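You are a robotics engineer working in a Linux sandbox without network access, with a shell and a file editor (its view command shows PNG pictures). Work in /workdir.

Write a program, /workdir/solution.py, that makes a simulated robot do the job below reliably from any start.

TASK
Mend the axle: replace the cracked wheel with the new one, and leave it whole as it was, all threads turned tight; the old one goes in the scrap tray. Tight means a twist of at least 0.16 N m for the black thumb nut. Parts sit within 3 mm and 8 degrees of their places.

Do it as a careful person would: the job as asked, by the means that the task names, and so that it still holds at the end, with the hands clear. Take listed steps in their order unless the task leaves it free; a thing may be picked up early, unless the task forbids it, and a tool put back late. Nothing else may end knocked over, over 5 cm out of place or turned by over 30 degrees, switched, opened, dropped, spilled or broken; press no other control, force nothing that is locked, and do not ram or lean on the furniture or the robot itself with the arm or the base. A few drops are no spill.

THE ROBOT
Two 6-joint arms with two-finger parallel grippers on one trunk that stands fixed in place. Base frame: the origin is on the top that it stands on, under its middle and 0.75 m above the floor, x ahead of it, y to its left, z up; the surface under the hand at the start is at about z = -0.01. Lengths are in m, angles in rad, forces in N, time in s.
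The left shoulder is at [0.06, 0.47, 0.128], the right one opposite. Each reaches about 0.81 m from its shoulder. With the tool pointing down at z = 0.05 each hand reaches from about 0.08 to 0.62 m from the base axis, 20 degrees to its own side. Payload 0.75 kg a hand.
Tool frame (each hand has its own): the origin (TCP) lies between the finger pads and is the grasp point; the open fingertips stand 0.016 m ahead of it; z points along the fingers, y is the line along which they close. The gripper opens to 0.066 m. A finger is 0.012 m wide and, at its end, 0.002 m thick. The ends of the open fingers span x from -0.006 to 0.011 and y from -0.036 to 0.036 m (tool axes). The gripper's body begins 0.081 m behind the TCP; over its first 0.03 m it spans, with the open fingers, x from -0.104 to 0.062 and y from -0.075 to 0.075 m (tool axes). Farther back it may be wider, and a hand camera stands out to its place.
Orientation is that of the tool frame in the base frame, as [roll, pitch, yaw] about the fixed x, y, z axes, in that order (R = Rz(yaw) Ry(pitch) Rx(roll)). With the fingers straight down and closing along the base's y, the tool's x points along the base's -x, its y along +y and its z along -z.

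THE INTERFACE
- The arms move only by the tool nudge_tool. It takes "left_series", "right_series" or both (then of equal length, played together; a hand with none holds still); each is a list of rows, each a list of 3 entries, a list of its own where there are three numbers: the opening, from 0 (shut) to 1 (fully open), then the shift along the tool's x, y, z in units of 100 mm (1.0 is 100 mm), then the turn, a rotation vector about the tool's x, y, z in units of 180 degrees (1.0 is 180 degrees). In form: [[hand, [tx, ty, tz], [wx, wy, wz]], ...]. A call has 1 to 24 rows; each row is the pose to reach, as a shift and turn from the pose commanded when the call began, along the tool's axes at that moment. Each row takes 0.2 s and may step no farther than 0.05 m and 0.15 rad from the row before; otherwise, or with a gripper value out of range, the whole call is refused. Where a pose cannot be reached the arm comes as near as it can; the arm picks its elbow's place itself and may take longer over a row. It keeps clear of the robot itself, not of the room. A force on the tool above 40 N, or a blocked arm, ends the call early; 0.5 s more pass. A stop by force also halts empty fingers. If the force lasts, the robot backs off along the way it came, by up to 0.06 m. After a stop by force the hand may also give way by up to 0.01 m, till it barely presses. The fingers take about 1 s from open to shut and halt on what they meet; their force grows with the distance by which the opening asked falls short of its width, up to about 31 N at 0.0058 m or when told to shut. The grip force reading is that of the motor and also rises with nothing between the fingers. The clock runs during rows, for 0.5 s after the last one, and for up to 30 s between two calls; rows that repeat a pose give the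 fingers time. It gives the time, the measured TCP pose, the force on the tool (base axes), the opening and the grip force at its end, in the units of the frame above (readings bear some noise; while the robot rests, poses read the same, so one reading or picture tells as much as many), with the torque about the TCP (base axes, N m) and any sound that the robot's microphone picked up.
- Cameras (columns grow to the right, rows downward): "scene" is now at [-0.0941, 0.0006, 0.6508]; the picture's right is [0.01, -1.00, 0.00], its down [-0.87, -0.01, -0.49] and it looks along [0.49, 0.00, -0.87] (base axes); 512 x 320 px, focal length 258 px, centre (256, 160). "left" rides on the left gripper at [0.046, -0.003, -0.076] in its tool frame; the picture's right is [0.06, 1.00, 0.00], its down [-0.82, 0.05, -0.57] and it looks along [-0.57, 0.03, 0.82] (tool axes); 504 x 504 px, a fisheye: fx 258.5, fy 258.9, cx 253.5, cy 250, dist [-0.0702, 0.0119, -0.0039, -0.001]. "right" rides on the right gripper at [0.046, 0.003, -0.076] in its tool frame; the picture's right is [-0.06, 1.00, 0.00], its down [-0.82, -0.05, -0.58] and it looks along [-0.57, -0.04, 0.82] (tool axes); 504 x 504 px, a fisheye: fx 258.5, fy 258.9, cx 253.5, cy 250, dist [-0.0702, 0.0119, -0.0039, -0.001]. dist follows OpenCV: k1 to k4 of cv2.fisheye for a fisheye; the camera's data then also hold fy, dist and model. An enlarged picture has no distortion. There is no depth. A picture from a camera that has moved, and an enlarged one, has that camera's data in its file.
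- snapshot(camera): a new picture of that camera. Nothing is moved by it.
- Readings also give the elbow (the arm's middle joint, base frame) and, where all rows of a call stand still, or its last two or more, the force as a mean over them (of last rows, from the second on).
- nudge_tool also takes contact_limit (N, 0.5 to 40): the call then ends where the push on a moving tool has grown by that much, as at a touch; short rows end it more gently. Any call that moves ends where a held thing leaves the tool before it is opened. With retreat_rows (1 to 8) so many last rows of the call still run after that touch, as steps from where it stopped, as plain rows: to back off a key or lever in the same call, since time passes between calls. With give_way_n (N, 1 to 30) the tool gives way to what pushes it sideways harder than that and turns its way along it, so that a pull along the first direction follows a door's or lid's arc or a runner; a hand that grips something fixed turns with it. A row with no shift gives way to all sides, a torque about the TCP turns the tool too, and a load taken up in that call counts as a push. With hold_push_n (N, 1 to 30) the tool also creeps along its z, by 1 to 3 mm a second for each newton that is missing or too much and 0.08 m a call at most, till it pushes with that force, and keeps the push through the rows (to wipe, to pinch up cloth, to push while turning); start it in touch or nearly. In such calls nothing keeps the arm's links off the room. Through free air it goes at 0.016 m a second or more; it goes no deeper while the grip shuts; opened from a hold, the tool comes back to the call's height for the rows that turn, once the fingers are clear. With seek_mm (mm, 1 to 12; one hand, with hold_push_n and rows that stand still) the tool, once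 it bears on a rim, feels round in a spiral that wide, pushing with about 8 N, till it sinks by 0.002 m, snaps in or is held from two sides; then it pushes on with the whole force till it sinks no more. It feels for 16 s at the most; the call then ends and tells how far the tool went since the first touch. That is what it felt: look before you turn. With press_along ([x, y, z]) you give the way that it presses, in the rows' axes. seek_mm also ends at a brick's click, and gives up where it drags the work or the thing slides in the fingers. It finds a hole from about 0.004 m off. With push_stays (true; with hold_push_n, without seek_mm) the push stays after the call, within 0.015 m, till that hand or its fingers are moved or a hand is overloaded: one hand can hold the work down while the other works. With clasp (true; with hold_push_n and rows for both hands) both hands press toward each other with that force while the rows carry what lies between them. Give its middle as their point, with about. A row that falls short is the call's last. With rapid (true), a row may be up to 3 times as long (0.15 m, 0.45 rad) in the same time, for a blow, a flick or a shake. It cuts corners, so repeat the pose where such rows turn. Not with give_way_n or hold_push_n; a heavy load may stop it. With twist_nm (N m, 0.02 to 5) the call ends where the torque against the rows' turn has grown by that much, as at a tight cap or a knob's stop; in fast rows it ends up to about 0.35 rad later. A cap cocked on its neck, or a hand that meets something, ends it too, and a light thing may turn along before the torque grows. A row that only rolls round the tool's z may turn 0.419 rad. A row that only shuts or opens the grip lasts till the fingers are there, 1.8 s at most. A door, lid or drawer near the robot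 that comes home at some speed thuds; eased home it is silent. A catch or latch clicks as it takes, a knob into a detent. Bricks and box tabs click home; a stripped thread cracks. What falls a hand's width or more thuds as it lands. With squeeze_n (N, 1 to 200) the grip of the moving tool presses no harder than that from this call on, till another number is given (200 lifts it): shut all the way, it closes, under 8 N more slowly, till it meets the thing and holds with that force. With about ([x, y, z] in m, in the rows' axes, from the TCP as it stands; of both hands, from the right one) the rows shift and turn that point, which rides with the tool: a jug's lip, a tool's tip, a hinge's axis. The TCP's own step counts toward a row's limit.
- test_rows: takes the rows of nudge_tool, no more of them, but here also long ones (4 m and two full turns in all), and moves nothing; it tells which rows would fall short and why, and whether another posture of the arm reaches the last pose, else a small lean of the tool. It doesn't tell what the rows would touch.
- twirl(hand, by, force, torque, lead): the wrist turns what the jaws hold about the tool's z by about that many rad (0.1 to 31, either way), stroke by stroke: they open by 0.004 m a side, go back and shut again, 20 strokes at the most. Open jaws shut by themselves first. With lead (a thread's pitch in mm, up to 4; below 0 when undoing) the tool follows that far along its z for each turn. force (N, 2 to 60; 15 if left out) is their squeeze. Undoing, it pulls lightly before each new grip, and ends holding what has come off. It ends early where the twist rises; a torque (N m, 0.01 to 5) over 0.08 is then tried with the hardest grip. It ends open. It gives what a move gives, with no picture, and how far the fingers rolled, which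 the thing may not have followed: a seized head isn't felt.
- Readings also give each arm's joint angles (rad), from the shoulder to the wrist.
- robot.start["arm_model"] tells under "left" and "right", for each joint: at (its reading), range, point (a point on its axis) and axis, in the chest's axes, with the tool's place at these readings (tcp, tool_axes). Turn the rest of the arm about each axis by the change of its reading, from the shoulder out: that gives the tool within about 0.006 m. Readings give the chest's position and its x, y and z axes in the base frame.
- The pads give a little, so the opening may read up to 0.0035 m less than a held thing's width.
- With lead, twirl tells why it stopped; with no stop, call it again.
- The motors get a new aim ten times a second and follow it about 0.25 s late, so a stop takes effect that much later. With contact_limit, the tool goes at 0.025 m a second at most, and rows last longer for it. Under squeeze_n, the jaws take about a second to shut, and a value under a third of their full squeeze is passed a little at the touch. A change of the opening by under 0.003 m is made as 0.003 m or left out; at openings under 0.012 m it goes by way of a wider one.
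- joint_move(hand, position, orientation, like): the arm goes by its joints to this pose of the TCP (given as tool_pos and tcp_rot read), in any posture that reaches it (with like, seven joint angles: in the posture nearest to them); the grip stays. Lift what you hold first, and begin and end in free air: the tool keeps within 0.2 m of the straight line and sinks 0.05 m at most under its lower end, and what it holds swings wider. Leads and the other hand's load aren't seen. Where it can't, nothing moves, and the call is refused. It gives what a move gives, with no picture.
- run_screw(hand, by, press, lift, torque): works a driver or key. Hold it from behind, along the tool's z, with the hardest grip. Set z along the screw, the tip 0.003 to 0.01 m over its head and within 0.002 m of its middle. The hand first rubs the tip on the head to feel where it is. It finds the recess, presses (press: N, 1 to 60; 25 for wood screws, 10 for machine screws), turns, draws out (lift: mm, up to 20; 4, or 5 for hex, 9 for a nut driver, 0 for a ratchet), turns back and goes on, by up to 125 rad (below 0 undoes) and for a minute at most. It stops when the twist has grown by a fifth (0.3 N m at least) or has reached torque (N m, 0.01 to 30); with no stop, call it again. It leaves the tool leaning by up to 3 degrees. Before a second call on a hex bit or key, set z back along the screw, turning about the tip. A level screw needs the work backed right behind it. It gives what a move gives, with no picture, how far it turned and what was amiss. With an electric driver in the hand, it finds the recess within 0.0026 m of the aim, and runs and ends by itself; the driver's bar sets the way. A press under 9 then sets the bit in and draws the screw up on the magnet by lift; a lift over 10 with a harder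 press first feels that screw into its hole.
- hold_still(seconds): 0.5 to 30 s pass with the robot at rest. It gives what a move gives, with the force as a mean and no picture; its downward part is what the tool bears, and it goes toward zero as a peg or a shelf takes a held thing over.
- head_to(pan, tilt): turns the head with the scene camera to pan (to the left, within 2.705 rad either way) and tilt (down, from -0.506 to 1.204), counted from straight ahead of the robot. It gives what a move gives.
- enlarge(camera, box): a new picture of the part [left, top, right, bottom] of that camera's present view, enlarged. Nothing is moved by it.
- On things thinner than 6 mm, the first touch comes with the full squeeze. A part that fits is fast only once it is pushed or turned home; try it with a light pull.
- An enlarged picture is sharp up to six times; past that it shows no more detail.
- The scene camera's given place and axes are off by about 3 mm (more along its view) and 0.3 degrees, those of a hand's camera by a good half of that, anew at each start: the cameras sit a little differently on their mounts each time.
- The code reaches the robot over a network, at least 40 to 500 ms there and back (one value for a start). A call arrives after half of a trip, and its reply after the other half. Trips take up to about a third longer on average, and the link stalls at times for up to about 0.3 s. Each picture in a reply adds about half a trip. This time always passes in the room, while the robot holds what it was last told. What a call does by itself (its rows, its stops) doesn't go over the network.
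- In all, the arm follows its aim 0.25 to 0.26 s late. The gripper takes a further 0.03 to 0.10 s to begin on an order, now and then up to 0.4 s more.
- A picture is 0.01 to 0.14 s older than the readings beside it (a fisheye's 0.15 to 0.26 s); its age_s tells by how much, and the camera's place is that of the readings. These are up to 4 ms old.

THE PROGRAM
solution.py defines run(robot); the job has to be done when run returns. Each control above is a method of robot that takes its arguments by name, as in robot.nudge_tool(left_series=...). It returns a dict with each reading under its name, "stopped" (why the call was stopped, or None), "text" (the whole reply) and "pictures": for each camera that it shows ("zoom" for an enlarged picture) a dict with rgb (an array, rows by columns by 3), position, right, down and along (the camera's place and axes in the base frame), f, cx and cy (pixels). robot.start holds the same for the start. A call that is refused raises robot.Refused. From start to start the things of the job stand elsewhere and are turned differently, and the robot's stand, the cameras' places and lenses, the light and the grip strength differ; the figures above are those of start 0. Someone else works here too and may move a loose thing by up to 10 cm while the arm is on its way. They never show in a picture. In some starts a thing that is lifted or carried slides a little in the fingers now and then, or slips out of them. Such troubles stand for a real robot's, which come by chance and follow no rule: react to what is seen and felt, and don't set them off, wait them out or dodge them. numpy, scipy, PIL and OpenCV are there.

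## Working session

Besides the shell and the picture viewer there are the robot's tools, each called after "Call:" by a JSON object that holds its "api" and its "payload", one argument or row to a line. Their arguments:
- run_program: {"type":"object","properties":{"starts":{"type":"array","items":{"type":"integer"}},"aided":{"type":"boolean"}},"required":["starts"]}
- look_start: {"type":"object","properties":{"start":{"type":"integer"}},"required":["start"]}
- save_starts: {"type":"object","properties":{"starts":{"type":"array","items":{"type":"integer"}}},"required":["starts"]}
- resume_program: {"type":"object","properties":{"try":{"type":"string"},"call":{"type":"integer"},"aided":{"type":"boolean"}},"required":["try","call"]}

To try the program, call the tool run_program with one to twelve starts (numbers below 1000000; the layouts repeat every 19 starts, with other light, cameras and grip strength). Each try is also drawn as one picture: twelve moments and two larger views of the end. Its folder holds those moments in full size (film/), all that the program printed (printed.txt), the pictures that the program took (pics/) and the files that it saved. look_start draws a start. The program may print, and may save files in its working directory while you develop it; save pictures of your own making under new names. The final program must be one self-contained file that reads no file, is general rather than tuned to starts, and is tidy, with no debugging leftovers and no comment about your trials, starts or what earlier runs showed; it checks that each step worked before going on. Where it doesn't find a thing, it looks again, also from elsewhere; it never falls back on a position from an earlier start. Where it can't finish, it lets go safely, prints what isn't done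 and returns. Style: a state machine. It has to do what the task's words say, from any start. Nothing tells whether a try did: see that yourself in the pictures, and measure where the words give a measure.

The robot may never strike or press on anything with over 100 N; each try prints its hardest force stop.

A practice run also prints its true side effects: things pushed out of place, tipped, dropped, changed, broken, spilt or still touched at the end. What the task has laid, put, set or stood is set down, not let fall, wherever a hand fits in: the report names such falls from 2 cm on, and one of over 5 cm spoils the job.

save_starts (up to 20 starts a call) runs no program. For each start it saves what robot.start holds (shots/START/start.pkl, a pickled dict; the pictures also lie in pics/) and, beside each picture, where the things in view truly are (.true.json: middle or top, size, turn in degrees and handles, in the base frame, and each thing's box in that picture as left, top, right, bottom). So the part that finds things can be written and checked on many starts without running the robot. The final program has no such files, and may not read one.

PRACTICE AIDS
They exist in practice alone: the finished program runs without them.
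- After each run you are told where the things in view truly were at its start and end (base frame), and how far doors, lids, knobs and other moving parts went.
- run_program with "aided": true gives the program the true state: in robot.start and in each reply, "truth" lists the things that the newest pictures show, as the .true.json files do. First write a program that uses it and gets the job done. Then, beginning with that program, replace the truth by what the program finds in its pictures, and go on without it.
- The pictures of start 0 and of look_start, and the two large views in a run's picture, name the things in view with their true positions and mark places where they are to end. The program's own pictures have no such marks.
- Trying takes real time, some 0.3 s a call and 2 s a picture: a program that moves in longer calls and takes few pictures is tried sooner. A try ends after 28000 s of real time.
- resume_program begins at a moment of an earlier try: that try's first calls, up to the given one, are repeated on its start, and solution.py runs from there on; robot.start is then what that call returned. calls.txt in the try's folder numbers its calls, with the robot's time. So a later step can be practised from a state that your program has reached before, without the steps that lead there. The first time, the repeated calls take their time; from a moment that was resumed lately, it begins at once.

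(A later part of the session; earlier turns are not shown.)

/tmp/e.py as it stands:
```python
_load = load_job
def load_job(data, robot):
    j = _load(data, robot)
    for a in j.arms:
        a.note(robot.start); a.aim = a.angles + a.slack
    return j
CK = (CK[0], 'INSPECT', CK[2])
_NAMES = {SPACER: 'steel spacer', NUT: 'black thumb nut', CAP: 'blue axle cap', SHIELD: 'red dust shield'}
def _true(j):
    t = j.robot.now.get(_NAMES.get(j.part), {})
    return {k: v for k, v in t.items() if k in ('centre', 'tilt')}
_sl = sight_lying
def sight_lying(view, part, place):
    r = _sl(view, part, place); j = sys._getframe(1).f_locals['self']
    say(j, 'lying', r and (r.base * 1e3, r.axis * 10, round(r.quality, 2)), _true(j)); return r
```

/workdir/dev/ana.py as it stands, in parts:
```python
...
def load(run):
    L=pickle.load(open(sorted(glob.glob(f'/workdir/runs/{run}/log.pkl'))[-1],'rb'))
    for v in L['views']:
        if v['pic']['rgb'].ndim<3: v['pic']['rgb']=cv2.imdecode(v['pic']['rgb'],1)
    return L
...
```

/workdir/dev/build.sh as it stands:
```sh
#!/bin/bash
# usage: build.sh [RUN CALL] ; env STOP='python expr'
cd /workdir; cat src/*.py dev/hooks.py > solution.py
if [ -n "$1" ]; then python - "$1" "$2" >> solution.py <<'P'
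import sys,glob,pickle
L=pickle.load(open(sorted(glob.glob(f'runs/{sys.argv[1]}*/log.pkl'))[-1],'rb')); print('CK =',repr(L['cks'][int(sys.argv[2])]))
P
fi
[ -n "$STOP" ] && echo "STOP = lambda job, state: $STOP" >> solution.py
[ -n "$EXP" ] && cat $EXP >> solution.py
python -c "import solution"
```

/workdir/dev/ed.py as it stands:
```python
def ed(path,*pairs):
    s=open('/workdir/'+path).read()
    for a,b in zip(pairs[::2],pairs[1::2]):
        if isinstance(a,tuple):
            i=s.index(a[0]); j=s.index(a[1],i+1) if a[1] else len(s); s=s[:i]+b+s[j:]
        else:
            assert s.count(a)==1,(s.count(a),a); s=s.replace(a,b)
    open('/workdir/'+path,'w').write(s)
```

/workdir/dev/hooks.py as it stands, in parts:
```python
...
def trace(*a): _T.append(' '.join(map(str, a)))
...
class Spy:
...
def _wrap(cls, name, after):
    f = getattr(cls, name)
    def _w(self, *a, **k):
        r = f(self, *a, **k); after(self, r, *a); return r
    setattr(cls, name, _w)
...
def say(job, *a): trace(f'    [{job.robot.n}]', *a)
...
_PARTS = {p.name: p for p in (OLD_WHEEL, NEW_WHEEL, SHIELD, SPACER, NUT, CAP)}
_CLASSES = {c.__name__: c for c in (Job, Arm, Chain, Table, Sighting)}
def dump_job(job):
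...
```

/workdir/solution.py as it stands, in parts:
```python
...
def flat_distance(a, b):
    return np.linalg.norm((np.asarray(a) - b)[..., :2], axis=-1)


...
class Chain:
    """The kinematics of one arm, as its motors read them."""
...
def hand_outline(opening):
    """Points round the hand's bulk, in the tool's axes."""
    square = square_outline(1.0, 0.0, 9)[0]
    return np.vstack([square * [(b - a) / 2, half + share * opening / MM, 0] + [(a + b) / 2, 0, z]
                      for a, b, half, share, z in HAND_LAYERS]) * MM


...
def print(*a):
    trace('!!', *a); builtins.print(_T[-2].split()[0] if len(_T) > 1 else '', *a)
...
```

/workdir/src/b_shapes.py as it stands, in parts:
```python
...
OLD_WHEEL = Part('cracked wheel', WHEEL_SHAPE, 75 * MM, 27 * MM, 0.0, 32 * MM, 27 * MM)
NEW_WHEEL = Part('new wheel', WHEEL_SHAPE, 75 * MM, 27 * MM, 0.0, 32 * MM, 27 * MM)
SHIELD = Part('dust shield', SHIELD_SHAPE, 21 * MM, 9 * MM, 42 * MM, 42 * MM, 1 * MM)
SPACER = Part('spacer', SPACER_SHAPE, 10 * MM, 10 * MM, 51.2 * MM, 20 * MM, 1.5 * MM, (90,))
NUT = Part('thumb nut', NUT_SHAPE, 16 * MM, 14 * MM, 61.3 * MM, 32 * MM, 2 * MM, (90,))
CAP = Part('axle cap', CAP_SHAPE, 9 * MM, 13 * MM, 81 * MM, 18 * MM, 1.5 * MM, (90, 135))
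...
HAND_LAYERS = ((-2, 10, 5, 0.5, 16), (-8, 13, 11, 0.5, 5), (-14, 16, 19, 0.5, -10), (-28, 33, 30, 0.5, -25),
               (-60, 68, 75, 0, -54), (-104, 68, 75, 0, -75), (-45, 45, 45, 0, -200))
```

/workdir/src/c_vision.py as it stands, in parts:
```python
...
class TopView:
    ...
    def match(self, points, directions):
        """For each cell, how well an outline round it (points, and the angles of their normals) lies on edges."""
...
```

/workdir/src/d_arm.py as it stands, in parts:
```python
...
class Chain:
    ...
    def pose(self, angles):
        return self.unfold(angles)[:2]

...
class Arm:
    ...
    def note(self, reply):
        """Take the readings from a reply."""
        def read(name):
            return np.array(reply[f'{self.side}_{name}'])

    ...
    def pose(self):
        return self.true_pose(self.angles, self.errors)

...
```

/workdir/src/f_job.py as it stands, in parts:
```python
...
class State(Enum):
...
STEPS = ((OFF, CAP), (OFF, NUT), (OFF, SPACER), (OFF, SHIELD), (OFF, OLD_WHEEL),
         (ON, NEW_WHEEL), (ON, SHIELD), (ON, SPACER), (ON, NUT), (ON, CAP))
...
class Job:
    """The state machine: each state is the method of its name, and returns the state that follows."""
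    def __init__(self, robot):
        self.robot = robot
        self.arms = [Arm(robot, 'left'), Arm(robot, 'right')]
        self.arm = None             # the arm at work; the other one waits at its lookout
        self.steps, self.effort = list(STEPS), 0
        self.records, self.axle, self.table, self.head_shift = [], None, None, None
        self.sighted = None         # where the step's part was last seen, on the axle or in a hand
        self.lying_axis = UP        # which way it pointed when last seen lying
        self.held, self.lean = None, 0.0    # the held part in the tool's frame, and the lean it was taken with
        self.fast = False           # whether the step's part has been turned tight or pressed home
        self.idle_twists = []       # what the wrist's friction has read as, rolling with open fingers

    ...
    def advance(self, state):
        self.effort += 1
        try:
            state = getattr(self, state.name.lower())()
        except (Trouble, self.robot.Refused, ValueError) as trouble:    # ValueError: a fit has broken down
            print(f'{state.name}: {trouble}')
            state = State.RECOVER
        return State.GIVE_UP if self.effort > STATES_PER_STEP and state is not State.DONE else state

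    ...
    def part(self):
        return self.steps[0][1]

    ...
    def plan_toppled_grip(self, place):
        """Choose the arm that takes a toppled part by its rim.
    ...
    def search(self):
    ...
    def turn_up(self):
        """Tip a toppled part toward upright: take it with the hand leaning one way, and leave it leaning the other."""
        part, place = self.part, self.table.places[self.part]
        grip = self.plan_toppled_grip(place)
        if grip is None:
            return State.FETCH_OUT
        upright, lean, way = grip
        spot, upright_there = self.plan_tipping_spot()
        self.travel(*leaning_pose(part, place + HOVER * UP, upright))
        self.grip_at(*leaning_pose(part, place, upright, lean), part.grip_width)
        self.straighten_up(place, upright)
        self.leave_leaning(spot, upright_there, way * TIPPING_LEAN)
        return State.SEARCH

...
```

Call:
{"api": "resume_program", "payload": {
  "try": "050_start117037",
  "call": 213,
  "aided": true
}}

```text
start 117037: the program ran to its end; ended at 909 s after 271 calls; force stops 0; side effects: none; picture: runs/055_start117037/film.png
truly, at the start (base frame, m): new wheel middle [0.304, 0.234, 0.012], turned -6.0 degrees; red dust shield middle [0.297, -0.033, 0.098], turned -87.0 degrees; black thumb nut middle [0.297, -0.033, 0.12], turned -87.0 degrees; blue axle cap middle [0.297, -0.033, 0.14], turned -87.0 degrees; cracked wheel middle [0.297, -0.033, 0.072], turned -87.0 degrees; scrap tray top [0.315, -0.326, -0.005], turned -116.0 degrees; scrap tray middle [0.315, -0.326, 0.007], turned -116.0 degrees; wheel leaflet middle [0.633, -0.13, 0.124], turned -95.0 degrees
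truly, at the end (base frame, m): new wheel middle [0.304, 0.234, 0.012], turned -6.0 degrees; red dust shield middle [0.298, -0.033, 0.098], turned -70.0 degrees; steel spacer middle [0.15, 0.151, 0.0], turned -45.0 degrees; black thumb nut middle [0.184, -0.171, -0.002], turned 129.0 degrees; blue axle cap middle [0.102, -0.15, -0.001], turned -69.0 degrees; cracked wheel middle [0.298, -0.034, 0.072], turned -90.0 degrees; scrap tray top [0.315, -0.326, -0.005], turned -116.0 degrees; scrap tray middle [0.315, -0.326, 0.007], turned -116.0 degrees; wheel leaflet middle [0.633, -0.13, 0.124], turned -95.0 degrees
<269 TURN_UP: the left arm fell short of its aim
<294 TURN_UP: the left arm fell short of its aim
<319 TURN_UP: the left arm fell short of its aim
<344 TURN_UP: the left arm fell short of its aim
<370 TURN_UP: the left arm fell short of its aim
<396 TURN_UP: the left arm fell short of its aim
<425 TURN_UP: the left arm fell short of its aim
<454 TURN_UP: the left arm fell short of its aim
[468] Not done: take off the spacer, take off the dust shield, take off the cracked wheel, put on the new wheel, put on the dust shield, put on the spacer, put on the thumb nut, put on the axle cap
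!! END 471 909.2 steps left 8
```

```bash
cd /workdir && cut -c1-200 runs/055*/trace.txt | head -50
```

```text
[200] t=370 INSPECT spacer
    [203] axle [ 0.4 -0.3  0.1]
    [205] axle [ 0.6 -0.5 -0.3]
    [207] axle [-0.2 -0.6  0.1]
    [209] axle [ 0.6 -0.8  0.2]
    [209] on axle None
[209] t=384 SEARCH spacer
    [228] lying (array([286.7,  50.9,  -6.9]), array([-9.8, -2.1, -0.3]), np.float64(0.71)) {'centre': [0.29, 0.049, 0.0], 'tilt': 90}
    [228] plan left lean 0.5 at [286.7  50.9  -2.6] yaw -0.4
    [232] lying (array([283.5,  55.8,  -2.6]), array([9.8, 2. , 0. ]), np.float64(0.62)) {'centre': [0.29, 0.049, 0.0], 'tilt': 90}
[232] t=428 TURN_UP spacer
[232] t=428 FETCH_OUT spacer
    [243] lower left 0.1 [ 0.6 -0.6  2.8]
    [257] lower left 12.6 [0.  1.5 7.2]
[261] t=467 SEARCH spacer
    [261] plan left lean 0.2 at [140.  160.   -2.6] yaw 0.0
    [263] lying (array([146.1, 154.5,  -4.2]), array([-7.1, -7. ,  0.3]), np.float64(0.74)) {'centre': [0.15, 0.151, 0.0], 'tilt': 90}
[263] t=469 TURN_UP spacer
  <269 turn_up/grip_at/settle/move>  left hand out of reach, approached as far as the arm can: row 2 (row 2: the arm would meet the robot's body; short by 0.005 m and 0.0 rad)
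!! TURN_UP: the left arm fell short of its aim
[269] t=486 RECOVER spacer
[272] t=490 INSPECT spacer
    [277] axle [ 0.8  0.  -0. ]
    [279] axle [ 1.1 -0.1 -0.3]
    [281] axle [ 0.  -0.4  0.4]
    [283] axle [ 0.6 -0.6  0.4]
    [283] on axle None
[283] t=512 SEARCH spacer
    [284] plan left lean 0.2 at [146.1 154.5  -4.2] yaw 0.0
    [288] lying (array([146. , 154.1,  -5. ]), array([-7. , -7.1, -0.1]), np.float64(0.79)) {'centre': [0.15, 0.151, 0.0], 'tilt': 90}
[288] t=524 TURN_UP spacer
  <294 turn_up/grip_at/settle/move>  left hand out of reach, approached as far as the arm can: row 2 (row 2: the arm would meet the robot's body; short by 0.009 m and 0.0 rad)
!! TURN_UP: the left arm fell short of its aim
[294] t=540 RECOVER spacer
[297] t=544 INSPECT spacer
    [302] axle [1.  0.  0.1]
    [304] axle [ 0.9  0.1 -0.2]
    [306] axle [-0.1 -0.6  0.5]
    [308] axle [ 0.5 -0.7  0.2]
    [308] on axle None
[308] t=567 SEARCH spacer
    [309] plan left lean 0.2 at [146.  154.1  -5. ] yaw 0.0
    [313] lying (array([146.2, 154.2,  -5.1]), array([-7. , -7.1, -0.1]), np.float64(0.81)) {'centre': [0.15, 0.151, 0.0], 'tilt': 90}
[313] t=579 TURN_UP spacer
  <319 turn_up/grip_at/settle/move>  left hand out of reach, approached as far as the arm can: row 2 (row 2: the arm would meet the robot's body; short by 0.012 m and 0.017 rad)
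!! TURN_UP: the left arm fell short of its aim
[319] t=594 RECOVER spacer
[322] t=598 INSPECT spacer
    [327] axle [ 0.8 -0.2  0. ]
    [329] axle [0.9 0.  0.1]
```

```bash
cd /workdir && sed -n 1,58p src/d_arm.py; python - <<'E'
import pickle,numpy as np,glob
np.set_printoptions(precision=3,suppress=True)
import solution as S
L=pickle.load(open('runs/054_start117037/log.pkl','rb'))
m=L['start']['arm_model']['left']
tcp=np.array(m['tcp']); A=np.array(m['tool_axes'])
for j in m['joints']: print(A@(np.array(j['point'])-tcp), A@np.array(j['axis']))
L=pickle.load(open('runs/055_start117037/log.pkl','rb'))
for e in L['log']:
    if 'out of reach' in e[3]['text']:
        side,p,ax=L['poses'][e[0]][:3]
        pts=p+S.hand_outline(0.036)@ax.T
        d=S.flat_distance(pts,0)
        print(e[0],p,'z',ax[:,2],'x',ax[:,0],d.reshape(7,-1).min(1), L['poses'][e[0]][6])
E
```

```text
# ---------------------------------------------------------------------------------------------
# Arms


class Chain:
    """The kinematics of one arm, as its motors read them."""

    JOINTS = [0, 1, 3, 4, 5, 6]

    def __init__(self, start, side):
        model, chest = start['arm_model'][side], np.array(start['chest position'])
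        self.zero = np.array(model['at'])[self.JOINTS]
        self.limits = np.array(model['range'])[self.JOINTS]
        self.points = np.array(model['point'])[self.JOINTS] + chest
        self.axes = unit(np.array(model['axis'])[self.JOINTS])
        self.tool = np.array(model['tcp']) + chest
        self.tool_axes = Rotation.from_matrix(np.array(model['tool_axes']).T).as_matrix()
        self.shoulder = self.points[1]

    def unfold(self, angles):
        """Tool position, tool axes and Jacobian at these joint angles."""
        turn, shift, axes, points = np.eye(3), np.zeros(3), [], []
        for axis, point, angle in zip(self.axes, self.points, angles - self.zero):
            axes.append(turn @ axis)
            points.append(turn @ point + shift)
            joint = rotation(axis * angle)
            shift, turn = shift + turn @ (point - joint @ point), turn @ joint
        position = turn @ self.tool + shift
        return position, turn @ self.tool_axes, np.hstack([np.cross(axes, position - points), axes]).T

    def pose(self, angles):
        return self.unfold(angles)[:2]

    def solve(self, position, axes, angles):
        """Joint angles near the given ones that reach a pose, or None."""
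        for _ in range(40):
            here, here_axes, jacobian = self.unfold(angles)
            miss = np.r_[position - here, rotation_vector(axes @ here_axes.T)]
            if np.abs(miss).max() < 1e-6:
                return angles
            step = np.linalg.solve(jacobian.T @ jacobian + 1e-7 * np.eye(6), jacobian.T @ miss)
            angles = angles + step * min(1, 0.3 / np.abs(step).max())
        return None


class Arm:
    """One arm with its hand camera. Poses are true ones: the readings with the calibrated errors put right."""

    # How far a joint's aim has to lead before friction lets the joint follow.
    LEAD = np.array([4.5, 9.0, 8.0, 1.0, 3.0, 5.5]) * 1e-3
    SAG = np.array([0, -15, -4, 0, -5, 0]) * 1e-3         # how far the command stands off the joints at rest
    STIFFNESS = np.array([43, 265, 227, 78, 37, 10.0])    # N m per rad that a joint is held off its aim
    # Expected size of the errors: joint zeros, sag of three joints, camera shift, camera turn.
    ERROR_SD = np.r_[[0.06] * 6, [0.03] * 3, [0.002] * 3, [0.004] * 3]

    def __init__(self, robot, side):Traceback (most recent call last):
  File "<stdin>", line 7, in <module>
KeyError: 'joints'
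```

```bash
cd /workdir && python - <<'E'
import pickle,numpy as np,glob
import solution as S
np.set_printoptions(precision=3,suppress=True)
L=pickle.load(open('runs/054_start117037/log.pkl','rb'))
c=S.Chain(L['start'],'left')
print((c.points-c.tool)@c.tool_axes, c.axes@c.tool_axes)
L=pickle.load(open('runs/055_start117037/log.pkl','rb'))
for e in L['log']:
    if 'out of reach' in e[3]['text']:
        side,p,ax=L['poses'][e[0]][:3]
        pts=p+S.hand_outline(0.036)@ax.T
        d=S.flat_distance(pts,0)
        print(e[0],p,'z',ax[:,2],'x',ax[:,0],d.reshape(7,-1).min(1), L['poses'][e[0]][6]); break
E
grep -h "robot's body\|other arm" runs/0[34]*/trace.txt | cut -c1-200 | sort | uniq -c | sort -rn | head
```

```text
[[ 0.221  0.396  0.224]
 [ 0.222  0.397  0.176]
 [ 0.131  0.235 -0.067]
 [ 0.044  0.078 -0.155]
 [-0.    -0.    -0.2  ]
 [-0.    -0.    -0.095]] [[-0.011 -0.02   1.   ]
 [-0.873  0.488 -0.   ]
 [-0.873  0.488 -0.   ]
 [ 0.438  0.782  0.443]
 [-0.873  0.488  0.001]
 [-0.001 -0.    -1.   ]]
269 [0.137 0.145 0.026] z [ 0.398  0.382 -0.834] x [0.596 0.584 0.551] [0.206 0.195 0.182 0.162 0.12  0.072 0.051] [ 1.57   0.41   1.855 -0.417  1.321 -0.642]
      1   <315 search/travel/move>  left hand out of reach, approached as far as the arm can: row 9 (row 9: the arm would meet the robot's body; short by 0.019 m and 0.0 rad)
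      1   <271 search/travel/move>  left hand out of reach, approached as far as the arm can: row 9 (row 9: the arm would meet the robot's body; short by 0.015 m and 0.0 rad)
      1   <222 search/travel/move>  left hand out of reach, approached as far as the arm can: row 10 (row 10: the arm would meet the robot's body; short by 0.014 m and 0.0 rad)
```

```bash
cd /workdir && python - <<'E'
exec(open('dev/ed.py').read())
ed('src/b_shapes.py',"(-45, 45, 45, 0, -200))","(-45, 45, 45, 0, -270))")
ed('src/f_job.py',
"        self.steps, self.effort = list(STEPS), 0\n","        self.steps, self.effort = list(STEPS), 0\n        self.failed = None          # the state that last ran into trouble\n",
"            state = State.RECOVER\n","            self.failed, state = state, State.RECOVER\n",
"        grip = self.plan_toppled_grip(place)\n        if grip is None:\n","        grip = None if self.failed is State.TURN_UP else self.plan_toppled_grip(place)\n        if grip is None:\n            self.failed = None\n")
E
EXP=/tmp/e.py dev/build.sh 054 200; cp /tmp/e.py dev/exp_fetch.py
```

```text
(no output)
```

Call:
{"api": "resume_program", "payload": {
  "try": "050_start117037",
  "call": 213,
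  "aided": true
}}

```text
start 117037: the program ran to its end; ended at 428 s after 32 calls; force stops 0; side effects: none; picture: runs/056_start117037/film.png
truly, at the start (base frame, m): new wheel middle [0.304, 0.234, 0.012], turned -6.0 degrees; red dust shield middle [0.297, -0.033, 0.098], turned -87.0 degrees; black thumb nut middle [0.297, -0.033, 0.12], turned -87.0 degrees; blue axle cap middle [0.297, -0.033, 0.14], turned -87.0 degrees; cracked wheel middle [0.297, -0.033, 0.072], turned -87.0 degrees; scrap tray top [0.315, -0.326, -0.005], turned -116.0 degrees; scrap tray middle [0.315, -0.326, 0.007], turned -116.0 degrees; wheel leaflet middle [0.633, -0.13, 0.124], turned -95.0 degrees
truly, at the end (base frame, m): new wheel middle [0.304, 0.234, 0.012], turned -6.0 degrees; red dust shield middle [0.298, -0.034, 0.098], turned -70.0 degrees; steel spacer middle [0.29, 0.049, 0.0], turned -77.0 degrees; black thumb nut middle [0.184, -0.171, -0.002], turned 129.0 degrees; blue axle cap middle [0.102, -0.15, -0.001], turned -69.0 degrees; cracked wheel middle [0.298, -0.034, 0.072], turned -90.0 degrees; scrap tray top [0.315, -0.326, -0.005], turned -116.0 degrees; scrap tray middle [0.315, -0.326, 0.007], turned -116.0 degrees; wheel leaflet middle [0.633, -0.13, 0.124], turned -95.0 degrees
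Traceback (most recent call last):
  File "solution.py", line 1708, in run
    state = job.advance(state)
  File "solution.py", line 1050, in advance
    state = getattr(self, state.name.lower())()
  File "solution.py", line 1508, in turn_up
    grip = None if self.failed is State.TURN_UP else self.plan_toppled_grip(place)
                   ^^^^^^^^^^^
AttributeError: 'Job' object has no attribute 'failed'
```

```bash
cd /workdir && sed -n '7,/INSPECT dust/p' runs/056*/trace.txt | cut -c1-180 | head -40
```

```text
[209] t=384 SEARCH spacer
    [228] lying (array([286.2,  50.5,  -6.9]), array([-9.8, -2.1, -0.2]), np.float64(0.67)) {'centre': [0.29, 0.049, 0.0], 'tilt': 90}
    [228] plan left lean 0.5 at [286.2  50.5  -2.6] yaw -0.4
    [232] lying (array([284.8,  49.4,  -3.7]), array([9.8, 1.9, 0.2]), np.float64(0.69)) {'centre': [0.29, 0.049, 0.0], 'tilt': 90}
[232] t=428 TURN_UP spacer
```

```bash
cd /workdir && echo "Job.failed = None" >> dev/hooks.py && EXP=dev/exp_fetch.py dev/build.sh 054 200
```

```text
(no output)
```

Call:
{"api": "resume_program", "payload": {
  "try": "050_start117037",
  "call": 213,
  "aided": true
}}

```text
start 117037: the program ran to its end; ended at 1278 s after 588 calls; force stops 0; side effects: none; picture: runs/057_start117037/film.png
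truly, at the start (base frame, m): new wheel middle [0.304, 0.234, 0.012], turned -6.0 degrees; red dust shield middle [0.297, -0.033, 0.098], turned -87.0 degrees; black thumb nut middle [0.297, -0.033, 0.12], turned -87.0 degrees; blue axle cap middle [0.297, -0.033, 0.14], turned -87.0 degrees; cracked wheel middle [0.297, -0.033, 0.072], turned -87.0 degrees; scrap tray top [0.315, -0.326, -0.005], turned -116.0 degrees; scrap tray middle [0.315, -0.326, 0.007], turned -116.0 degrees; wheel leaflet middle [0.633, -0.13, 0.124], turned -95.0 degrees
truly, at the end (base frame, m): new wheel middle [0.298, -0.034, 0.072], turned -26.0 degrees; red dust shield middle [0.298, -0.033, 0.098], turned -72.0 degrees; steel spacer middle [0.298, -0.033, 0.107], turned 31.0 degrees; black thumb nut middle [0.297, -0.033, 0.12], turned 65.0 degrees; blue axle cap middle [0.297, -0.033, 0.14], turned -93.0 degrees; cracked wheel middle [0.311, -0.324, 0.016], turned -121.0 degrees; scrap tray top [0.315, -0.326, -0.005], turned -116.0 degrees; scrap tray middle [0.315, -0.326, 0.007], turned -116.0 degrees; wheel leaflet middle [0.633, -0.13, 0.124], turned -95.0 degrees
[785] END 788 1277.5 steps left 0
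```

```bash
cd /workdir && sed -n '7,/INSPECT dust/p' runs/057*/trace.txt | cut -c1-180 | head -40
```

```text
[209] t=384 SEARCH spacer
    [228] lying (array([286.6,  50.7,  -7.1]), array([-9.8, -2.2, -0.3]), np.float64(0.7)) {'centre': [0.29, 0.049, 0.0], 'tilt': 90}
    [228] plan left lean 0.5 at [286.6  50.7  -2.6] yaw -0.4
    [232] lying (array([284.7,  48.4,  -4.7]), array([9.7, 2.2, 0.3]), np.float64(0.72)) {'centre': [0.29, 0.049, 0.0], 'tilt': 90}
[232] t=428 TURN_UP spacer
[232] t=428 FETCH_OUT spacer
    [241] lower left 0.7 [-1.7  3.2  5.1]
    [259] lower left 7.2 [-0.4  1.  10.8]
[263] t=469 SEARCH spacer
    [263] plan left lean 0.2 at [140.  160.   -2.6] yaw 0.0
    [265] lying (array([141.4, 158.5,  -3.6]), array([7.3, 6.8, 0.6]), np.float64(0.77)) {'centre': [0.146, 0.155, 0.0], 'tilt': 90}
[265] t=472 TURN_UP spacer
    [274] lower left -0.3 [ 1.5 -0.9  2.8]
    [289] lower left 12.3 [-0.9  1.4  4.3]
[293] t=521 SEARCH spacer
    [293] plan left lean 0.2 at [140.  160.   -2.6] yaw 0.0
    [295] lying (array([143.3, 157.8,  -2.7]), array([ 0.,  0., 10.]), np.float64(0.9)) {}
[295] t=523 INSPECT dust shield
```

```bash
cd /workdir && cat > dev/exp_slip.py <<'E'

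# ---- experiment: open the fingers at a random moment of a carry
_NAMES = {SPACER: 'steel spacer', NUT: 'black thumb nut', CAP: 'blue axle cap', SHIELD: 'red dust shield', OLD_WHEEL: 'cracked wheel', NEW_WHEEL: 'new wheel'}
def _true(j):
    t = j.robot.now.get(_NAMES.get(j.part), {})
    return {k: v for k, v in t.items() if k in ('centre', 'tilt')}
_sl = sight_lying
def sight_lying(view, part, place):
    r = _sl(view, part, place); j = sys._getframe(1).f_locals['self']
    say(j, 'lying', r and (r.base * 1e3, r.axis * 10, round(r.quality, 2)), _true(j)); return r
_S = {}
_init = Job.__init__
def _i(j, robot):
    _init(j, robot)
    rng = np.random.default_rng(SEED + int(np.asarray(robot.start['pictures']['scene']['rgb']).sum()) % 100000)
    _S.update(job=j, when={STEPS[k]: rng.uniform(2, 13) + (3 if k < 5 else 0) for k in rng.choice(STEPSET, COUNT, replace=False)}, t0=None)
Job.__init__ = _i
_wrap(Arm, 'grip', lambda a, r, *k: _S.update(t0=a.robot.last['clock']))
_wrap(Arm, 'pull', lambda a, r, *k: _S.update(t0=a.robot.last['clock']))
_get = Spy.__getattr__
def _nudge(s, **kw):
    j = _S['job']; a = j.arm
    if j.steps and j.steps[0] in _S['when'] and j.held and a.least_width and s.tag.startswith(('LIFT', 'SET_', 'SCRAP', 'PICK', 'PUT_')):
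        rows = kw[a.side + '_series']
        k = int(max(0, (_S['t0'] + _S['when'][j.steps[0]] - s.last['clock']) / 0.2))
        if k < len(rows):
            del _S['when'][j.steps[0]]
            rows = rows[:min(k, 19) + 1]
            last = rows[-1]
            kw[a.side + '_series'] = rows + [[(a.width + 0.008) / 0.066, last[1], last[2]]] * 2 + [last] * 2
            rep = _get(s, 'nudge_tool')(**kw)
            a.note(rep)
            trace('DROP', j.steps[0][0], j.part.name, 'from axle', (a.pose[0] - j.axle) * 1e3)
            rep = dict(rep, stopped='dropped'); return rep
    return _get(s, 'nudge_tool')(**kw)
Spy.nudge_tool = _nudge
STATES_PER_STEP = 26
E
(echo "SEED=1; COUNT=2; STEPSET=10"; cat dev/exp_slip.py) > /tmp/e.py; EXP=/tmp/e.py dev/build.sh
cat > dev/slips.py <<'E'
import sys,re,glob
for f in sorted(glob.glob(f'runs/{sys.argv[1]}*/trace.txt')):
    out=f[5:-10]; on=None
    for l in open(f):
        if l.startswith('DROP'): out+='\n  '+re.sub(r'\s+',' ',l[5:].strip())+':'; on=re.search(r'(?:off|on) (.*) from',l)[1]
        elif m:=re.match(r'\[(\d+)\] t=\d+ (\w+) (.*)',l):
            if on and m[3]!=on: out+=' OK'; on=None
            elif on and m[2] not in('RECOVER','INSPECT','SEARCH'): out+=' '+m[2][:5]
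        elif on and '!!' in l and 'lost its' not in l: out+=' !'+l.strip()[-22:]
        elif on and 'lying' in l:
            n=re.search(r'\[(\d+)\]',l)[1]; t=re.search(r"'tilt': (\d+)",l); t=t and t[1]
            if 'None' in l: out+=f' {n}(-/{t})' if t else ''; continue
            a=re.findall(r'array\(\[(.*?)\]\)',l)[1].split(','); q=re.search(r'\((\d\.\d+)\)\)',l)[1]
            out+=f" {n}({'U' if float(a[2])>5 else 'D' if float(a[2])<-5 else 'S'}{q[1:]}/{t})"
    print('\n'.join(x[:260] for x in out.split('\n')))
E
```

```text
(no output)
```

Call:
{"api": "run_program", "payload": {
  "starts": [200,201,202,203,204,205,206,207,208,209],
  "aided": true
}}

```text
start 200: the program ran to its end; ended at 331 s after 175 calls; force stops 0; side effects: none; picture: runs/058_start200/film.png
truly, at the start (base frame, m): new wheel middle [0.21, 0.181, 0.019], turned -47.0 degrees; red dust shield middle [0.242, 0.011, 0.104], turned -95.0 degrees; black thumb nut middle [0.242, 0.011, 0.126], turned -95.0 degrees; blue axle cap middle [0.242, 0.011, 0.146], turned -95.0 degrees; cracked wheel middle [0.242, 0.011, 0.079], turned -95.0 degrees; scrap tray top [0.182, -0.256, 0.002], turned -98.0 degrees; scrap tray middle [0.182, -0.256, 0.014], turned -98.0 degrees; wheel leaflet middle [0.552, -0.098, 0.13], turned -111.0 degrees
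truly, at the end (base frame, m): 
DROP SET_ASIDE: the left hand has lost its hold
Traceback (most recent call last):
  File "solution.py", line 1705, in run
    robot.cks[robot.n] = (robot.n, state.name, dump_job(job))
                                               ~~~~~~~~^^^^^
  File "solution.py", line 1692, in dump_job
    b = io.BytesIO(); P(b).dump(job); return base64.b64encode(zlib.compress(b.getvalue()))
                      ~~~~~~~~~^^^^^
_pickle.PicklingError: Can't pickle <enum 'State'>: import of module '<run_path>' failed

start 201: the program ran to its end; ended at 311 s after 174 calls; force stops 0; side effects: none; picture: runs/058_start201/film.png
truly, at the start (base frame, m): new wheel middle [0.277, 0.224, 0.018], turned 41.0 degrees; red dust shield middle [0.275, -0.011, 0.104], turned -98.0 degrees; steel spacer middle [0.275, -0.011, 0.113], turned -98.0 degrees; black thumb nut middle [0.275, -0.011, 0.126], turned -98.0 degrees; blue axle cap middle [0.275, -0.011, 0.146], turned -98.0 degrees; cracked wheel middle [0.275, -0.011, 0.078], turned -98.0 degrees; scrap tray top [0.198, -0.279, 0.001], turned -58.0 degrees; scrap tray middle [0.198, -0.279, 0.013], turned -58.0 degrees; wheel leaflet middle [0.623, -0.071, 0.13], turned -93.0 degrees
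truly, at the end (base frame, m): new wheel middle [0.277, 0.224, 0.018], turned 41.0 degrees; red dust shield middle [0.275, -0.011, 0.104], turned -98.0 degrees; steel spacer middle [0.275, -0.011, 0.113], turned -98.0 degrees; black thumb nut middle [0.387, -0.222, 0.004], turned 123.0 degrees; blue axle cap middle [0.426, -0.244, 0.005], turned -118.0 degrees; cracked wheel middle [0.275, -0.011, 0.078], turned -98.0 degrees; scrap tray top [0.198, -0.279, 0.001], turned -58.0 degrees; scrap tray middle [0.198, -0.279, 0.013], turned -58.0 degrees; wheel leaflet middle [0.623, -0.071, 0.13], turned -93.0 degrees
DROP SET_ASIDE: the right hand has lost its hold
Traceback (most recent call last):
  File "solution.py", line 1705, in run
    robot.cks[robot.n] = (robot.n, state.name, dump_job(job))
                                               ~~~~~~~~^^^^^
  File "solution.py", line 1692, in dump_job
    b = io.BytesIO(); P(b).dump(job); return base64.b64encode(zlib.compress(b.getvalue()))
                      ~~~~~~~~~^^^^^
_pickle.PicklingError: Can't pickle <enum 'State'>: import of module '<run_path>' failed

start 202: the program ran to its end; ended at 371 s after 199 calls; force stops 0; side effects: none; picture: runs/058_start202/film.png
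truly, at the start (base frame, m): new wheel middle [0.239, 0.171, 0.016], turned 85.0 degrees; red dust shield middle [0.199, -0.007, 0.102], turned -82.0 degrees; black thumb nut middle [0.199, -0.007, 0.124], turned -82.0 degrees; blue axle cap middle [0.199, -0.007, 0.144], turned -82.0 degrees; cracked wheel middle [0.199, -0.007, 0.076], turned -82.0 degrees; scrap tray top [0.242, -0.203, -0.001], turned -97.0 degrees; scrap tray middle [0.242, -0.203, 0.011], turned -97.0 degrees; wheel leaflet middle [0.541, 0.102, 0.128], turned -87.0 degrees
truly, at the end (base frame, m): new wheel middle [0.239, 0.171, 0.016], turned 85.0 degrees; red dust shield middle [0.199, -0.007, 0.102], turned -82.0 degrees; steel spacer middle [0.199, -0.008, 0.111], turned -94.0 degrees; black thumb nut middle [0.381, -0.372, 0.002], turned 2.0 degrees; blue axle cap middle [0.421, -0.29, 0.003], turned -131.0 degrees; cracked wheel middle [0.199, -0.007, 0.076], turned -82.0 degrees; scrap tray top [0.242, -0.203, -0.001], turned -97.0 degrees; scrap tray middle [0.242, -0.203, 0.011], turned -97.0 degrees; wheel leaflet middle [0.541, 0.102, 0.128], turned -87.0 degrees
DROP LIFT_OFF: the right hand has lost its hold
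Traceback (most recent call last):
  File "solution.py", line 1705, in run
    robot.cks[robot.n] = (robot.n, state.name, dump_job(job))
                                               ~~~~~~~~^^^^^
  File "solution.py", line 1692, in dump_job
    b = io.BytesIO(); P(b).dump(job); return base64.b64encode(zlib.compress(b.getvalue()))
                      ~~~~~~~~~^^^^^
_pickle.PicklingError: Can't pickle <enum 'State'>: import of module '<run_path>' failed

start 203: the program ran to its end; ended at 420 s after 262 calls; force stops 0; side effects: none; picture: runs/058_start203/film.png
truly, at the start (base frame, m): new wheel middle [0.255, 0.277, 0.02], turned -38.0 degrees; red dust shield middle [0.28, -0.003, 0.105], turned -92.0 degrees; black thumb nut middle [0.28, -0.003, 0.127], turned -92.0 degrees; blue axle cap middle [0.28, -0.003, 0.148], turned -92.0 degrees; cracked wheel middle [0.28, -0.003, 0.08], turned -92.0 degrees; scrap tray top [0.297, -0.301, 0.003], turned -70.0 degrees; scrap tray middle [0.297, -0.301, 0.015], turned -70.0 degrees; wheel leaflet middle [0.618, 0.074, 0.132], turned -78.0 degrees
truly, at the end (base frame, m): new wheel middle [0.255, 0.277, 0.02], turned -38.0 degrees; red dust shield middle [0.488, -0.284, 0.003], turned -137.0 degrees; steel spacer middle [0.109, 0.146, 0.004], turned -105.0 degrees; black thumb nut middle [0.448, -0.192, 0.006], turned 31.0 degrees; blue axle cap middle [0.109, -0.15, 0.006], turned -75.0 degrees; cracked wheel middle [0.28, -0.003, 0.08], turned -92.0 degrees; scrap tray top [0.297, -0.301, 0.003], turned -70.0 degrees; scrap tray middle [0.297, -0.301, 0.015], turned -70.0 degrees; wheel leaflet middle [0.618, 0.074, 0.132], turned -78.0 degrees
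DROP SET_ASIDE: the right hand has lost its hold
Traceback (most recent call last):
  File "solution.py", line 1705, in run
    robot.cks[robot.n] = (robot.n, state.name, dump_job(job))
                                               ~~~~~~~~^^^^^
  File "solution.py", line 1692, in dump_job
    b = io.BytesIO(); P(b).dump(job); return base64.b64encode(zlib.compress(b.getvalue()))
                      ~~~~~~~~~^^^^^
_pickle.PicklingError: Can't pickle <enum 'State'>: import of module '<run_path>' failed

start 204: the program ran to its end; ended at 763 s after 478 calls; force stops 0; side effects: none; picture: runs/058_start204/film.png
truly, at the start (base frame, m): new wheel middle [0.291, 0.218, 0.017], turned 79.0 degrees; red dust shield middle [0.213, 0.035, 0.102], turned -90.0 degrees; black thumb nut middle [0.213, 0.035, 0.124], turned -90.0 degrees; blue axle cap middle [0.213, 0.035, 0.144], turned -90.0 degrees; cracked wheel middle [0.213, 0.035, 0.077], turned -90.0 degrees; scrap tray top [0.285, -0.142, 0.0], turned -75.0 degrees; scrap tray middle [0.285, -0.142, 0.012], turned -75.0 degrees; wheel leaflet middle [0.592, 0.119, 0.128], turned -90.0 degrees
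truly, at the end (base frame, m): new wheel middle [0.213, 0.034, 0.077], turned 56.0 degrees; red dust shield middle [0.213, 0.034, 0.102], turned -87.0 degrees; steel spacer middle [0.346, 0.371, 0.001], turned -41.0 degrees; black thumb nut middle [0.375, 0.46, 0.003], turned 130.0 degrees; blue axle cap middle [0.047, 0.151, 0.003], turned -136.0 degrees; cracked wheel middle [0.284, -0.147, 0.021], turned -109.0 degrees; scrap tray top [0.285, -0.142, 0.0], turned -75.0 degrees; wheel leaflet middle [0.592, 0.119, 0.128], turned -90.0 degrees; scrap tray middle [0.285, -0.142, 0.012], turned -75.0 degrees
DROP PUT_ON: the left hand has lost its hold
Traceback (most recent call last):
  File "solution.py", line 1705, in run
    robot.cks[robot.n] = (robot.n, state.name, dump_job(job))
                                               ~~~~~~~~^^^^^
  File "solution.py", line 1692, in dump_job
    b = io.BytesIO(); P(b).dump(job); return base64.b64encode(zlib.compress(b.getvalue()))
                      ~~~~~~~~~^^^^^
_pickle.PicklingError: Can't pickle <enum 'State'>: import of module '<run_path>' failed

start 205: the program ran to its end; ended at 860 s after 503 calls; force stops 0; side effects: none; picture: runs/058_start205/film.png
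truly, at the start (base frame, m): new wheel middle [0.173, 0.299, 0.011], turned 111.0 degrees; red dust shield middle [0.243, 0.002, 0.097], turned -90.0 degrees; black thumb nut middle [0.243, 0.002, 0.119], turned -90.0 degrees; blue axle cap middle [0.243, 0.002, 0.139], turned -90.0 degrees; cracked wheel middle [0.243, 0.002, 0.071], turned -90.0 degrees; scrap tray top [0.167, -0.232, -0.006], turned -75.0 degrees; scrap tray middle [0.167, -0.232, 0.006], turned -75.0 degrees; wheel leaflet middle [0.606, 0.039, 0.123], turned -91.0 degrees
truly, at the end (base frame, m): new wheel middle [0.243, 0.002, 0.071], turned -118.0 degrees; red dust shield middle [0.243, 0.002, 0.097], turned -96.0 degrees; steel spacer middle [0.234, -0.095, -0.005], turned 60.0 degrees; black thumb nut middle [0.351, 0.333, -0.003], turned 100.0 degrees; cracked wheel middle [0.167, -0.233, 0.015], turned -94.0 degrees; scrap tray top [0.167, -0.232, -0.006], turned -75.0 degrees; scrap tray middle [0.167, -0.232, 0.006], turned -75.0 degrees; wheel leaflet middle [0.606, 0.039, 0.123], turned -91.0 degrees
DROP PUT_ON: the right hand has lost its hold
Traceback (most recent call last):
  File "solution.py", line 1705, in run
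    robot.cks[robot.n] = (robot.n, state.name, dump_job(job))
                                               ~~~~~~~~^^^^^
  File "solution.py", line 1692, in dump_job
    b = io.BytesIO(); P(b).dump(job); return base64.b64encode(zlib.compress(b.getvalue()))
                      ~~~~~~~~~^^^^^
_pickle.PicklingError: Can't pickle <enum 'State'>: import of module '<run_path>' failed

start 206: the program ran to its end; ended at 391 s after 218 calls; force stops 0; side effects: none; picture: runs/058_start206/film.png
truly, at the start (base frame, m): new wheel middle [0.304, 0.234, 0.012], turned -6.0 degrees; red dust shield middle [0.297, -0.033, 0.097], turned -87.0 degrees; black thumb nut middle [0.297, -0.033, 0.119], turned -87.0 degrees; blue axle cap middle [0.297, -0.033, 0.139], turned -87.0 degrees; cracked wheel middle [0.297, -0.033, 0.072], turned -87.0 degrees; scrap tray top [0.315, -0.326, -0.005], turned -116.0 degrees; scrap tray middle [0.315, -0.326, 0.007], turned -116.0 degrees; wheel leaflet middle [0.633, -0.13, 0.123], turned -95.0 degrees
truly, at the end (base frame, m): new wheel middle [0.304, 0.234, 0.012], turned -6.0 degrees; red dust shield middle [0.297, -0.033, 0.097], turned -87.0 degrees; steel spacer middle [0.429, -0.593, -0.004], turned -171.0 degrees; black thumb nut middle [0.183, -0.171, -0.002], turned 84.0 degrees; blue axle cap middle [0.104, -0.151, -0.002], turned -70.0 degrees; cracked wheel middle [0.297, -0.033, 0.072], turned -87.0 degrees; scrap tray top [0.315, -0.326, -0.005], turned -116.0 degrees; scrap tray middle [0.315, -0.326, 0.007], turned -116.0 degrees; wheel leaflet middle [0.633, -0.13, 0.123], turned -95.0 degrees
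DROP SET_ASIDE: the right hand has lost its hold
Traceback (most recent call last):
  File "solution.py", line 1705, in run
    robot.cks[robot.n] = (robot.n, state.name, dump_job(job))
                                               ~~~~~~~~^^^^^
  File "solution.py", line 1692, in dump_job
    b = io.BytesIO(); P(b).dump(job); return base64.b64encode(zlib.compress(b.getvalue()))
                      ~~~~~~~~~^^^^^
_pickle.PicklingError: Can't pickle <enum 'State'>: import of module '<run_path>' failed

start 207: the program ran to its end; ended at 456 s after 258 calls; force stops 0; side effects: none; picture: runs/058_start207/film.png
truly, at the start (base frame, m): new wheel middle [0.143, 0.234, 0.014], turned -79.0 degrees; red dust shield middle [0.286, -0.01, 0.099], turned -90.0 degrees; black thumb nut middle [0.286, -0.01, 0.121], turned -90.0 degrees; blue axle cap middle [0.286, -0.01, 0.141], turned -90.0 degrees; cracked wheel middle [0.286, -0.01, 0.074], turned -90.0 degrees; scrap tray top [0.396, -0.284, -0.003], turned -84.0 degrees; scrap tray middle [0.396, -0.284, 0.009], turned -84.0 degrees; wheel leaflet middle [0.666, 0.023, 0.125], turned -89.0 degrees
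truly, at the end (base frame, m): new wheel middle [0.143, 0.234, 0.014], turned -79.0 degrees; red dust shield middle [0.408, 0.31, -0.003], turned -46.0 degrees; black thumb nut middle [0.202, -0.181, 0.0], turned -1.0 degrees; blue axle cap middle [0.112, -0.148, 0.0], turned -76.0 degrees; cracked wheel middle [0.286, -0.01, 0.074], turned -90.0 degrees; scrap tray top [0.396, -0.284, -0.003], turned -84.0 degrees; scrap tray middle [0.396, -0.284, 0.009], turned -84.0 degrees; wheel leaflet middle [0.666, 0.023, 0.125], turned -89.0 degrees
DROP SET_ASIDE: the left hand has lost its hold
Traceback (most recent call last):
  File "solution.py", line 1705, in run
    robot.cks[robot.n] = (robot.n, state.name, dump_job(job))
                                               ~~~~~~~~^^^^^
  File "solution.py", line 1692, in dump_job
    b = io.BytesIO(); P(b).dump(job); return base64.b64encode(zlib.compress(b.getvalue()))
                      ~~~~~~~~~^^^^^
_pickle.PicklingError: Can't pickle <enum 'State'>: import of module '<run_path>' failed

start 208: the program ran to its end; ended at 436 s after 224 calls; force stops 0; side effects: none; picture: runs/058_start208/film.png
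truly, at the start (base frame, m): new wheel middle [0.236, 0.187, 0.014], turned 10.0 degrees; red dust shield middle [0.192, 0.017, 0.1], turned -77.0 degrees; black thumb nut middle [0.192, 0.017, 0.122], turned -77.0 degrees; blue axle cap middle [0.192, 0.017, 0.142], turned -77.0 degrees; cracked wheel middle [0.192, 0.017, 0.074], turned -77.0 degrees; scrap tray top [0.269, -0.195, -0.003], turned -74.0 degrees; wheel leaflet middle [0.496, 0.129, 0.126], turned -63.0 degrees; scrap tray middle [0.269, -0.195, 0.009], turned -74.0 degrees
truly, at the end (base frame, m): new wheel middle [0.236, 0.187, 0.014], turned 10.0 degrees; red dust shield middle [0.192, 0.017, 0.1], turned -77.0 degrees; steel spacer middle [0.455, -0.308, -0.002], turned -128.0 degrees; black thumb nut middle [0.056, 0.229, 0.0], turned 50.0 degrees; blue axle cap middle [0.058, 0.15, 0.001], turned -115.0 degrees; cracked wheel middle [0.192, 0.017, 0.074], turned -77.0 degrees; scrap tray top [0.269, -0.195, -0.003], turned -74.0 degrees; scrap tray middle [0.269, -0.195, 0.009], turned -74.0 degrees; wheel leaflet middle [0.496, 0.129, 0.126], turned -63.0 degrees
DROP SET_ASIDE: the right hand has lost its hold
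Traceback (most recent call last):
  File "solution.py", line 1705, in run
    robot.cks[robot.n] = (robot.n, state.name, dump_job(job))
                                               ~~~~~~~~^^^^^
  File "solution.py", line 1692, in dump_job
    b = io.BytesIO(); P(b).dump(job); return base64.b64encode(zlib.compress(b.getvalue()))
                      ~~~~~~~~~^^^^^
_pickle.PicklingError: Can't pickle <enum 'State'>: import of module '<run_path>' failed

start 209: the program ran to its end; ended at 432 s after 254 calls; force stops 0; side effects: none; picture: runs/058_start209/film.png
truly, at the start (base frame, m): new wheel middle [0.363, 0.14, 0.011], turned 133.0 degrees; red dust shield middle [0.267, -0.027, 0.097], turned -98.0 degrees; black thumb nut middle [0.267, -0.027, 0.119], turned -98.0 degrees; blue axle cap middle [0.267, -0.027, 0.139], turned -98.0 degrees; cracked wheel middle [0.267, -0.027, 0.071], turned -98.0 degrees; scrap tray top [0.234, -0.217, -0.006], turned -116.0 degrees; scrap tray middle [0.234, -0.217, 0.006], turned -116.0 degrees; wheel leaflet middle [0.631, 0.058, 0.123], turned -89.0 degrees
truly, at the end (base frame, m): new wheel middle [0.363, 0.14, 0.011], turned 133.0 degrees; red dust shield middle [0.417, -0.327, -0.005], turned -151.0 degrees; steel spacer middle [0.492, -0.345, -0.005], turned -141.0 degrees; black thumb nut middle [0.381, -0.383, -0.003], turned -3.0 degrees; blue axle cap middle [0.413, -0.293, -0.002], turned -131.0 degrees; cracked wheel middle [0.267, -0.027, 0.071], turned -98.0 degrees; scrap tray top [0.234, -0.217, -0.006], turned -116.0 degrees; scrap tray middle [0.234, -0.217, 0.006], turned -116.0 degrees; wheel leaflet middle [0.631, 0.058, 0.123], turned -89.0 degrees
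DROP SET_ASIDE: the right hand has lost its hold
Traceback (most recent call last):
  File "solution.py", line 1705, in run
    robot.cks[robot.n] = (robot.n, state.name, dump_job(job))
                                               ~~~~~~~~^^^^^
  File "solution.py", line 1692, in dump_job
    b = io.BytesIO(); P(b).dump(job); return base64.b64encode(zlib.compress(b.getvalue()))
                      ~~~~~~~~~^^^^^
_pickle.PicklingError: Can't pickle <enum 'State'>: import of module '<run_path>' failed
```

```bash
cd /workdir && python dev/slips.py 058
```

```text
058_start200
  take off thumb nut from axle [101. 316.9 -2.4]:
058_start201
  take off thumb nut from axle [ 45.5 -162.7 128.8]:
058_start202
  take off spacer from axle [ 1. 4.9 133.4]:
058_start203
  take off dust shield from axle [ 213.3 -277.7 1.1]:
058_start204
  put on spacer from axle [138.1 335.6 42.2]:
058_start205
  put on spacer from axle [ 21.5 -40.4 122.5]:
058_start206
  take off spacer from axle [ 163.2 -437.7 120.2]:
058_start207
  take off dust shield from axle [120.5 317.8 123. ]:
058_start208
  take off spacer from axle [ 282.6 -305.1 0.8]:
058_start209
  take off dust shield from axle [ 153.5 -289.2 129.2]:
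```

```bash
cd /workdir && sed -i 's/(Job, Arm, Chain, Table, Sighting)}/(Job, Arm, Chain, Table, Sighting, State)}/' dev/hooks.py && sed -i "s/rng.uniform(2, 13) + (3 if k < 5 else 0)/rng.uniform(4, 13) if k < 5 else rng.uniform(1.5, 12)/" dev/exp_slip.py && cat >> dev/exp_slip.py <<'E'
def print(*a):
    trace('!!', *a)
    if a[0] == 'END': builtins.print(*a)
E
(echo "SEED=2; COUNT=4; STEPSET=10"; cat dev/exp_slip.py) > /tmp/e.py; EXP=/tmp/e.py dev/build.sh; python - <<'E'
import runpy,pickle
g=runpy.run_path('solution.py')
L=pickle.load(open('runs/054_start117037/log.pkl','rb'))
class R: start=L['start']; Refused=Exception
s=g['Spy'](R()); j=g['Job'](s); j.failed=g['State'].TURN_UP
print(g['load_job'](g['dump_job'](j),s).failed)
E
```

```text
State.TURN_UP
```

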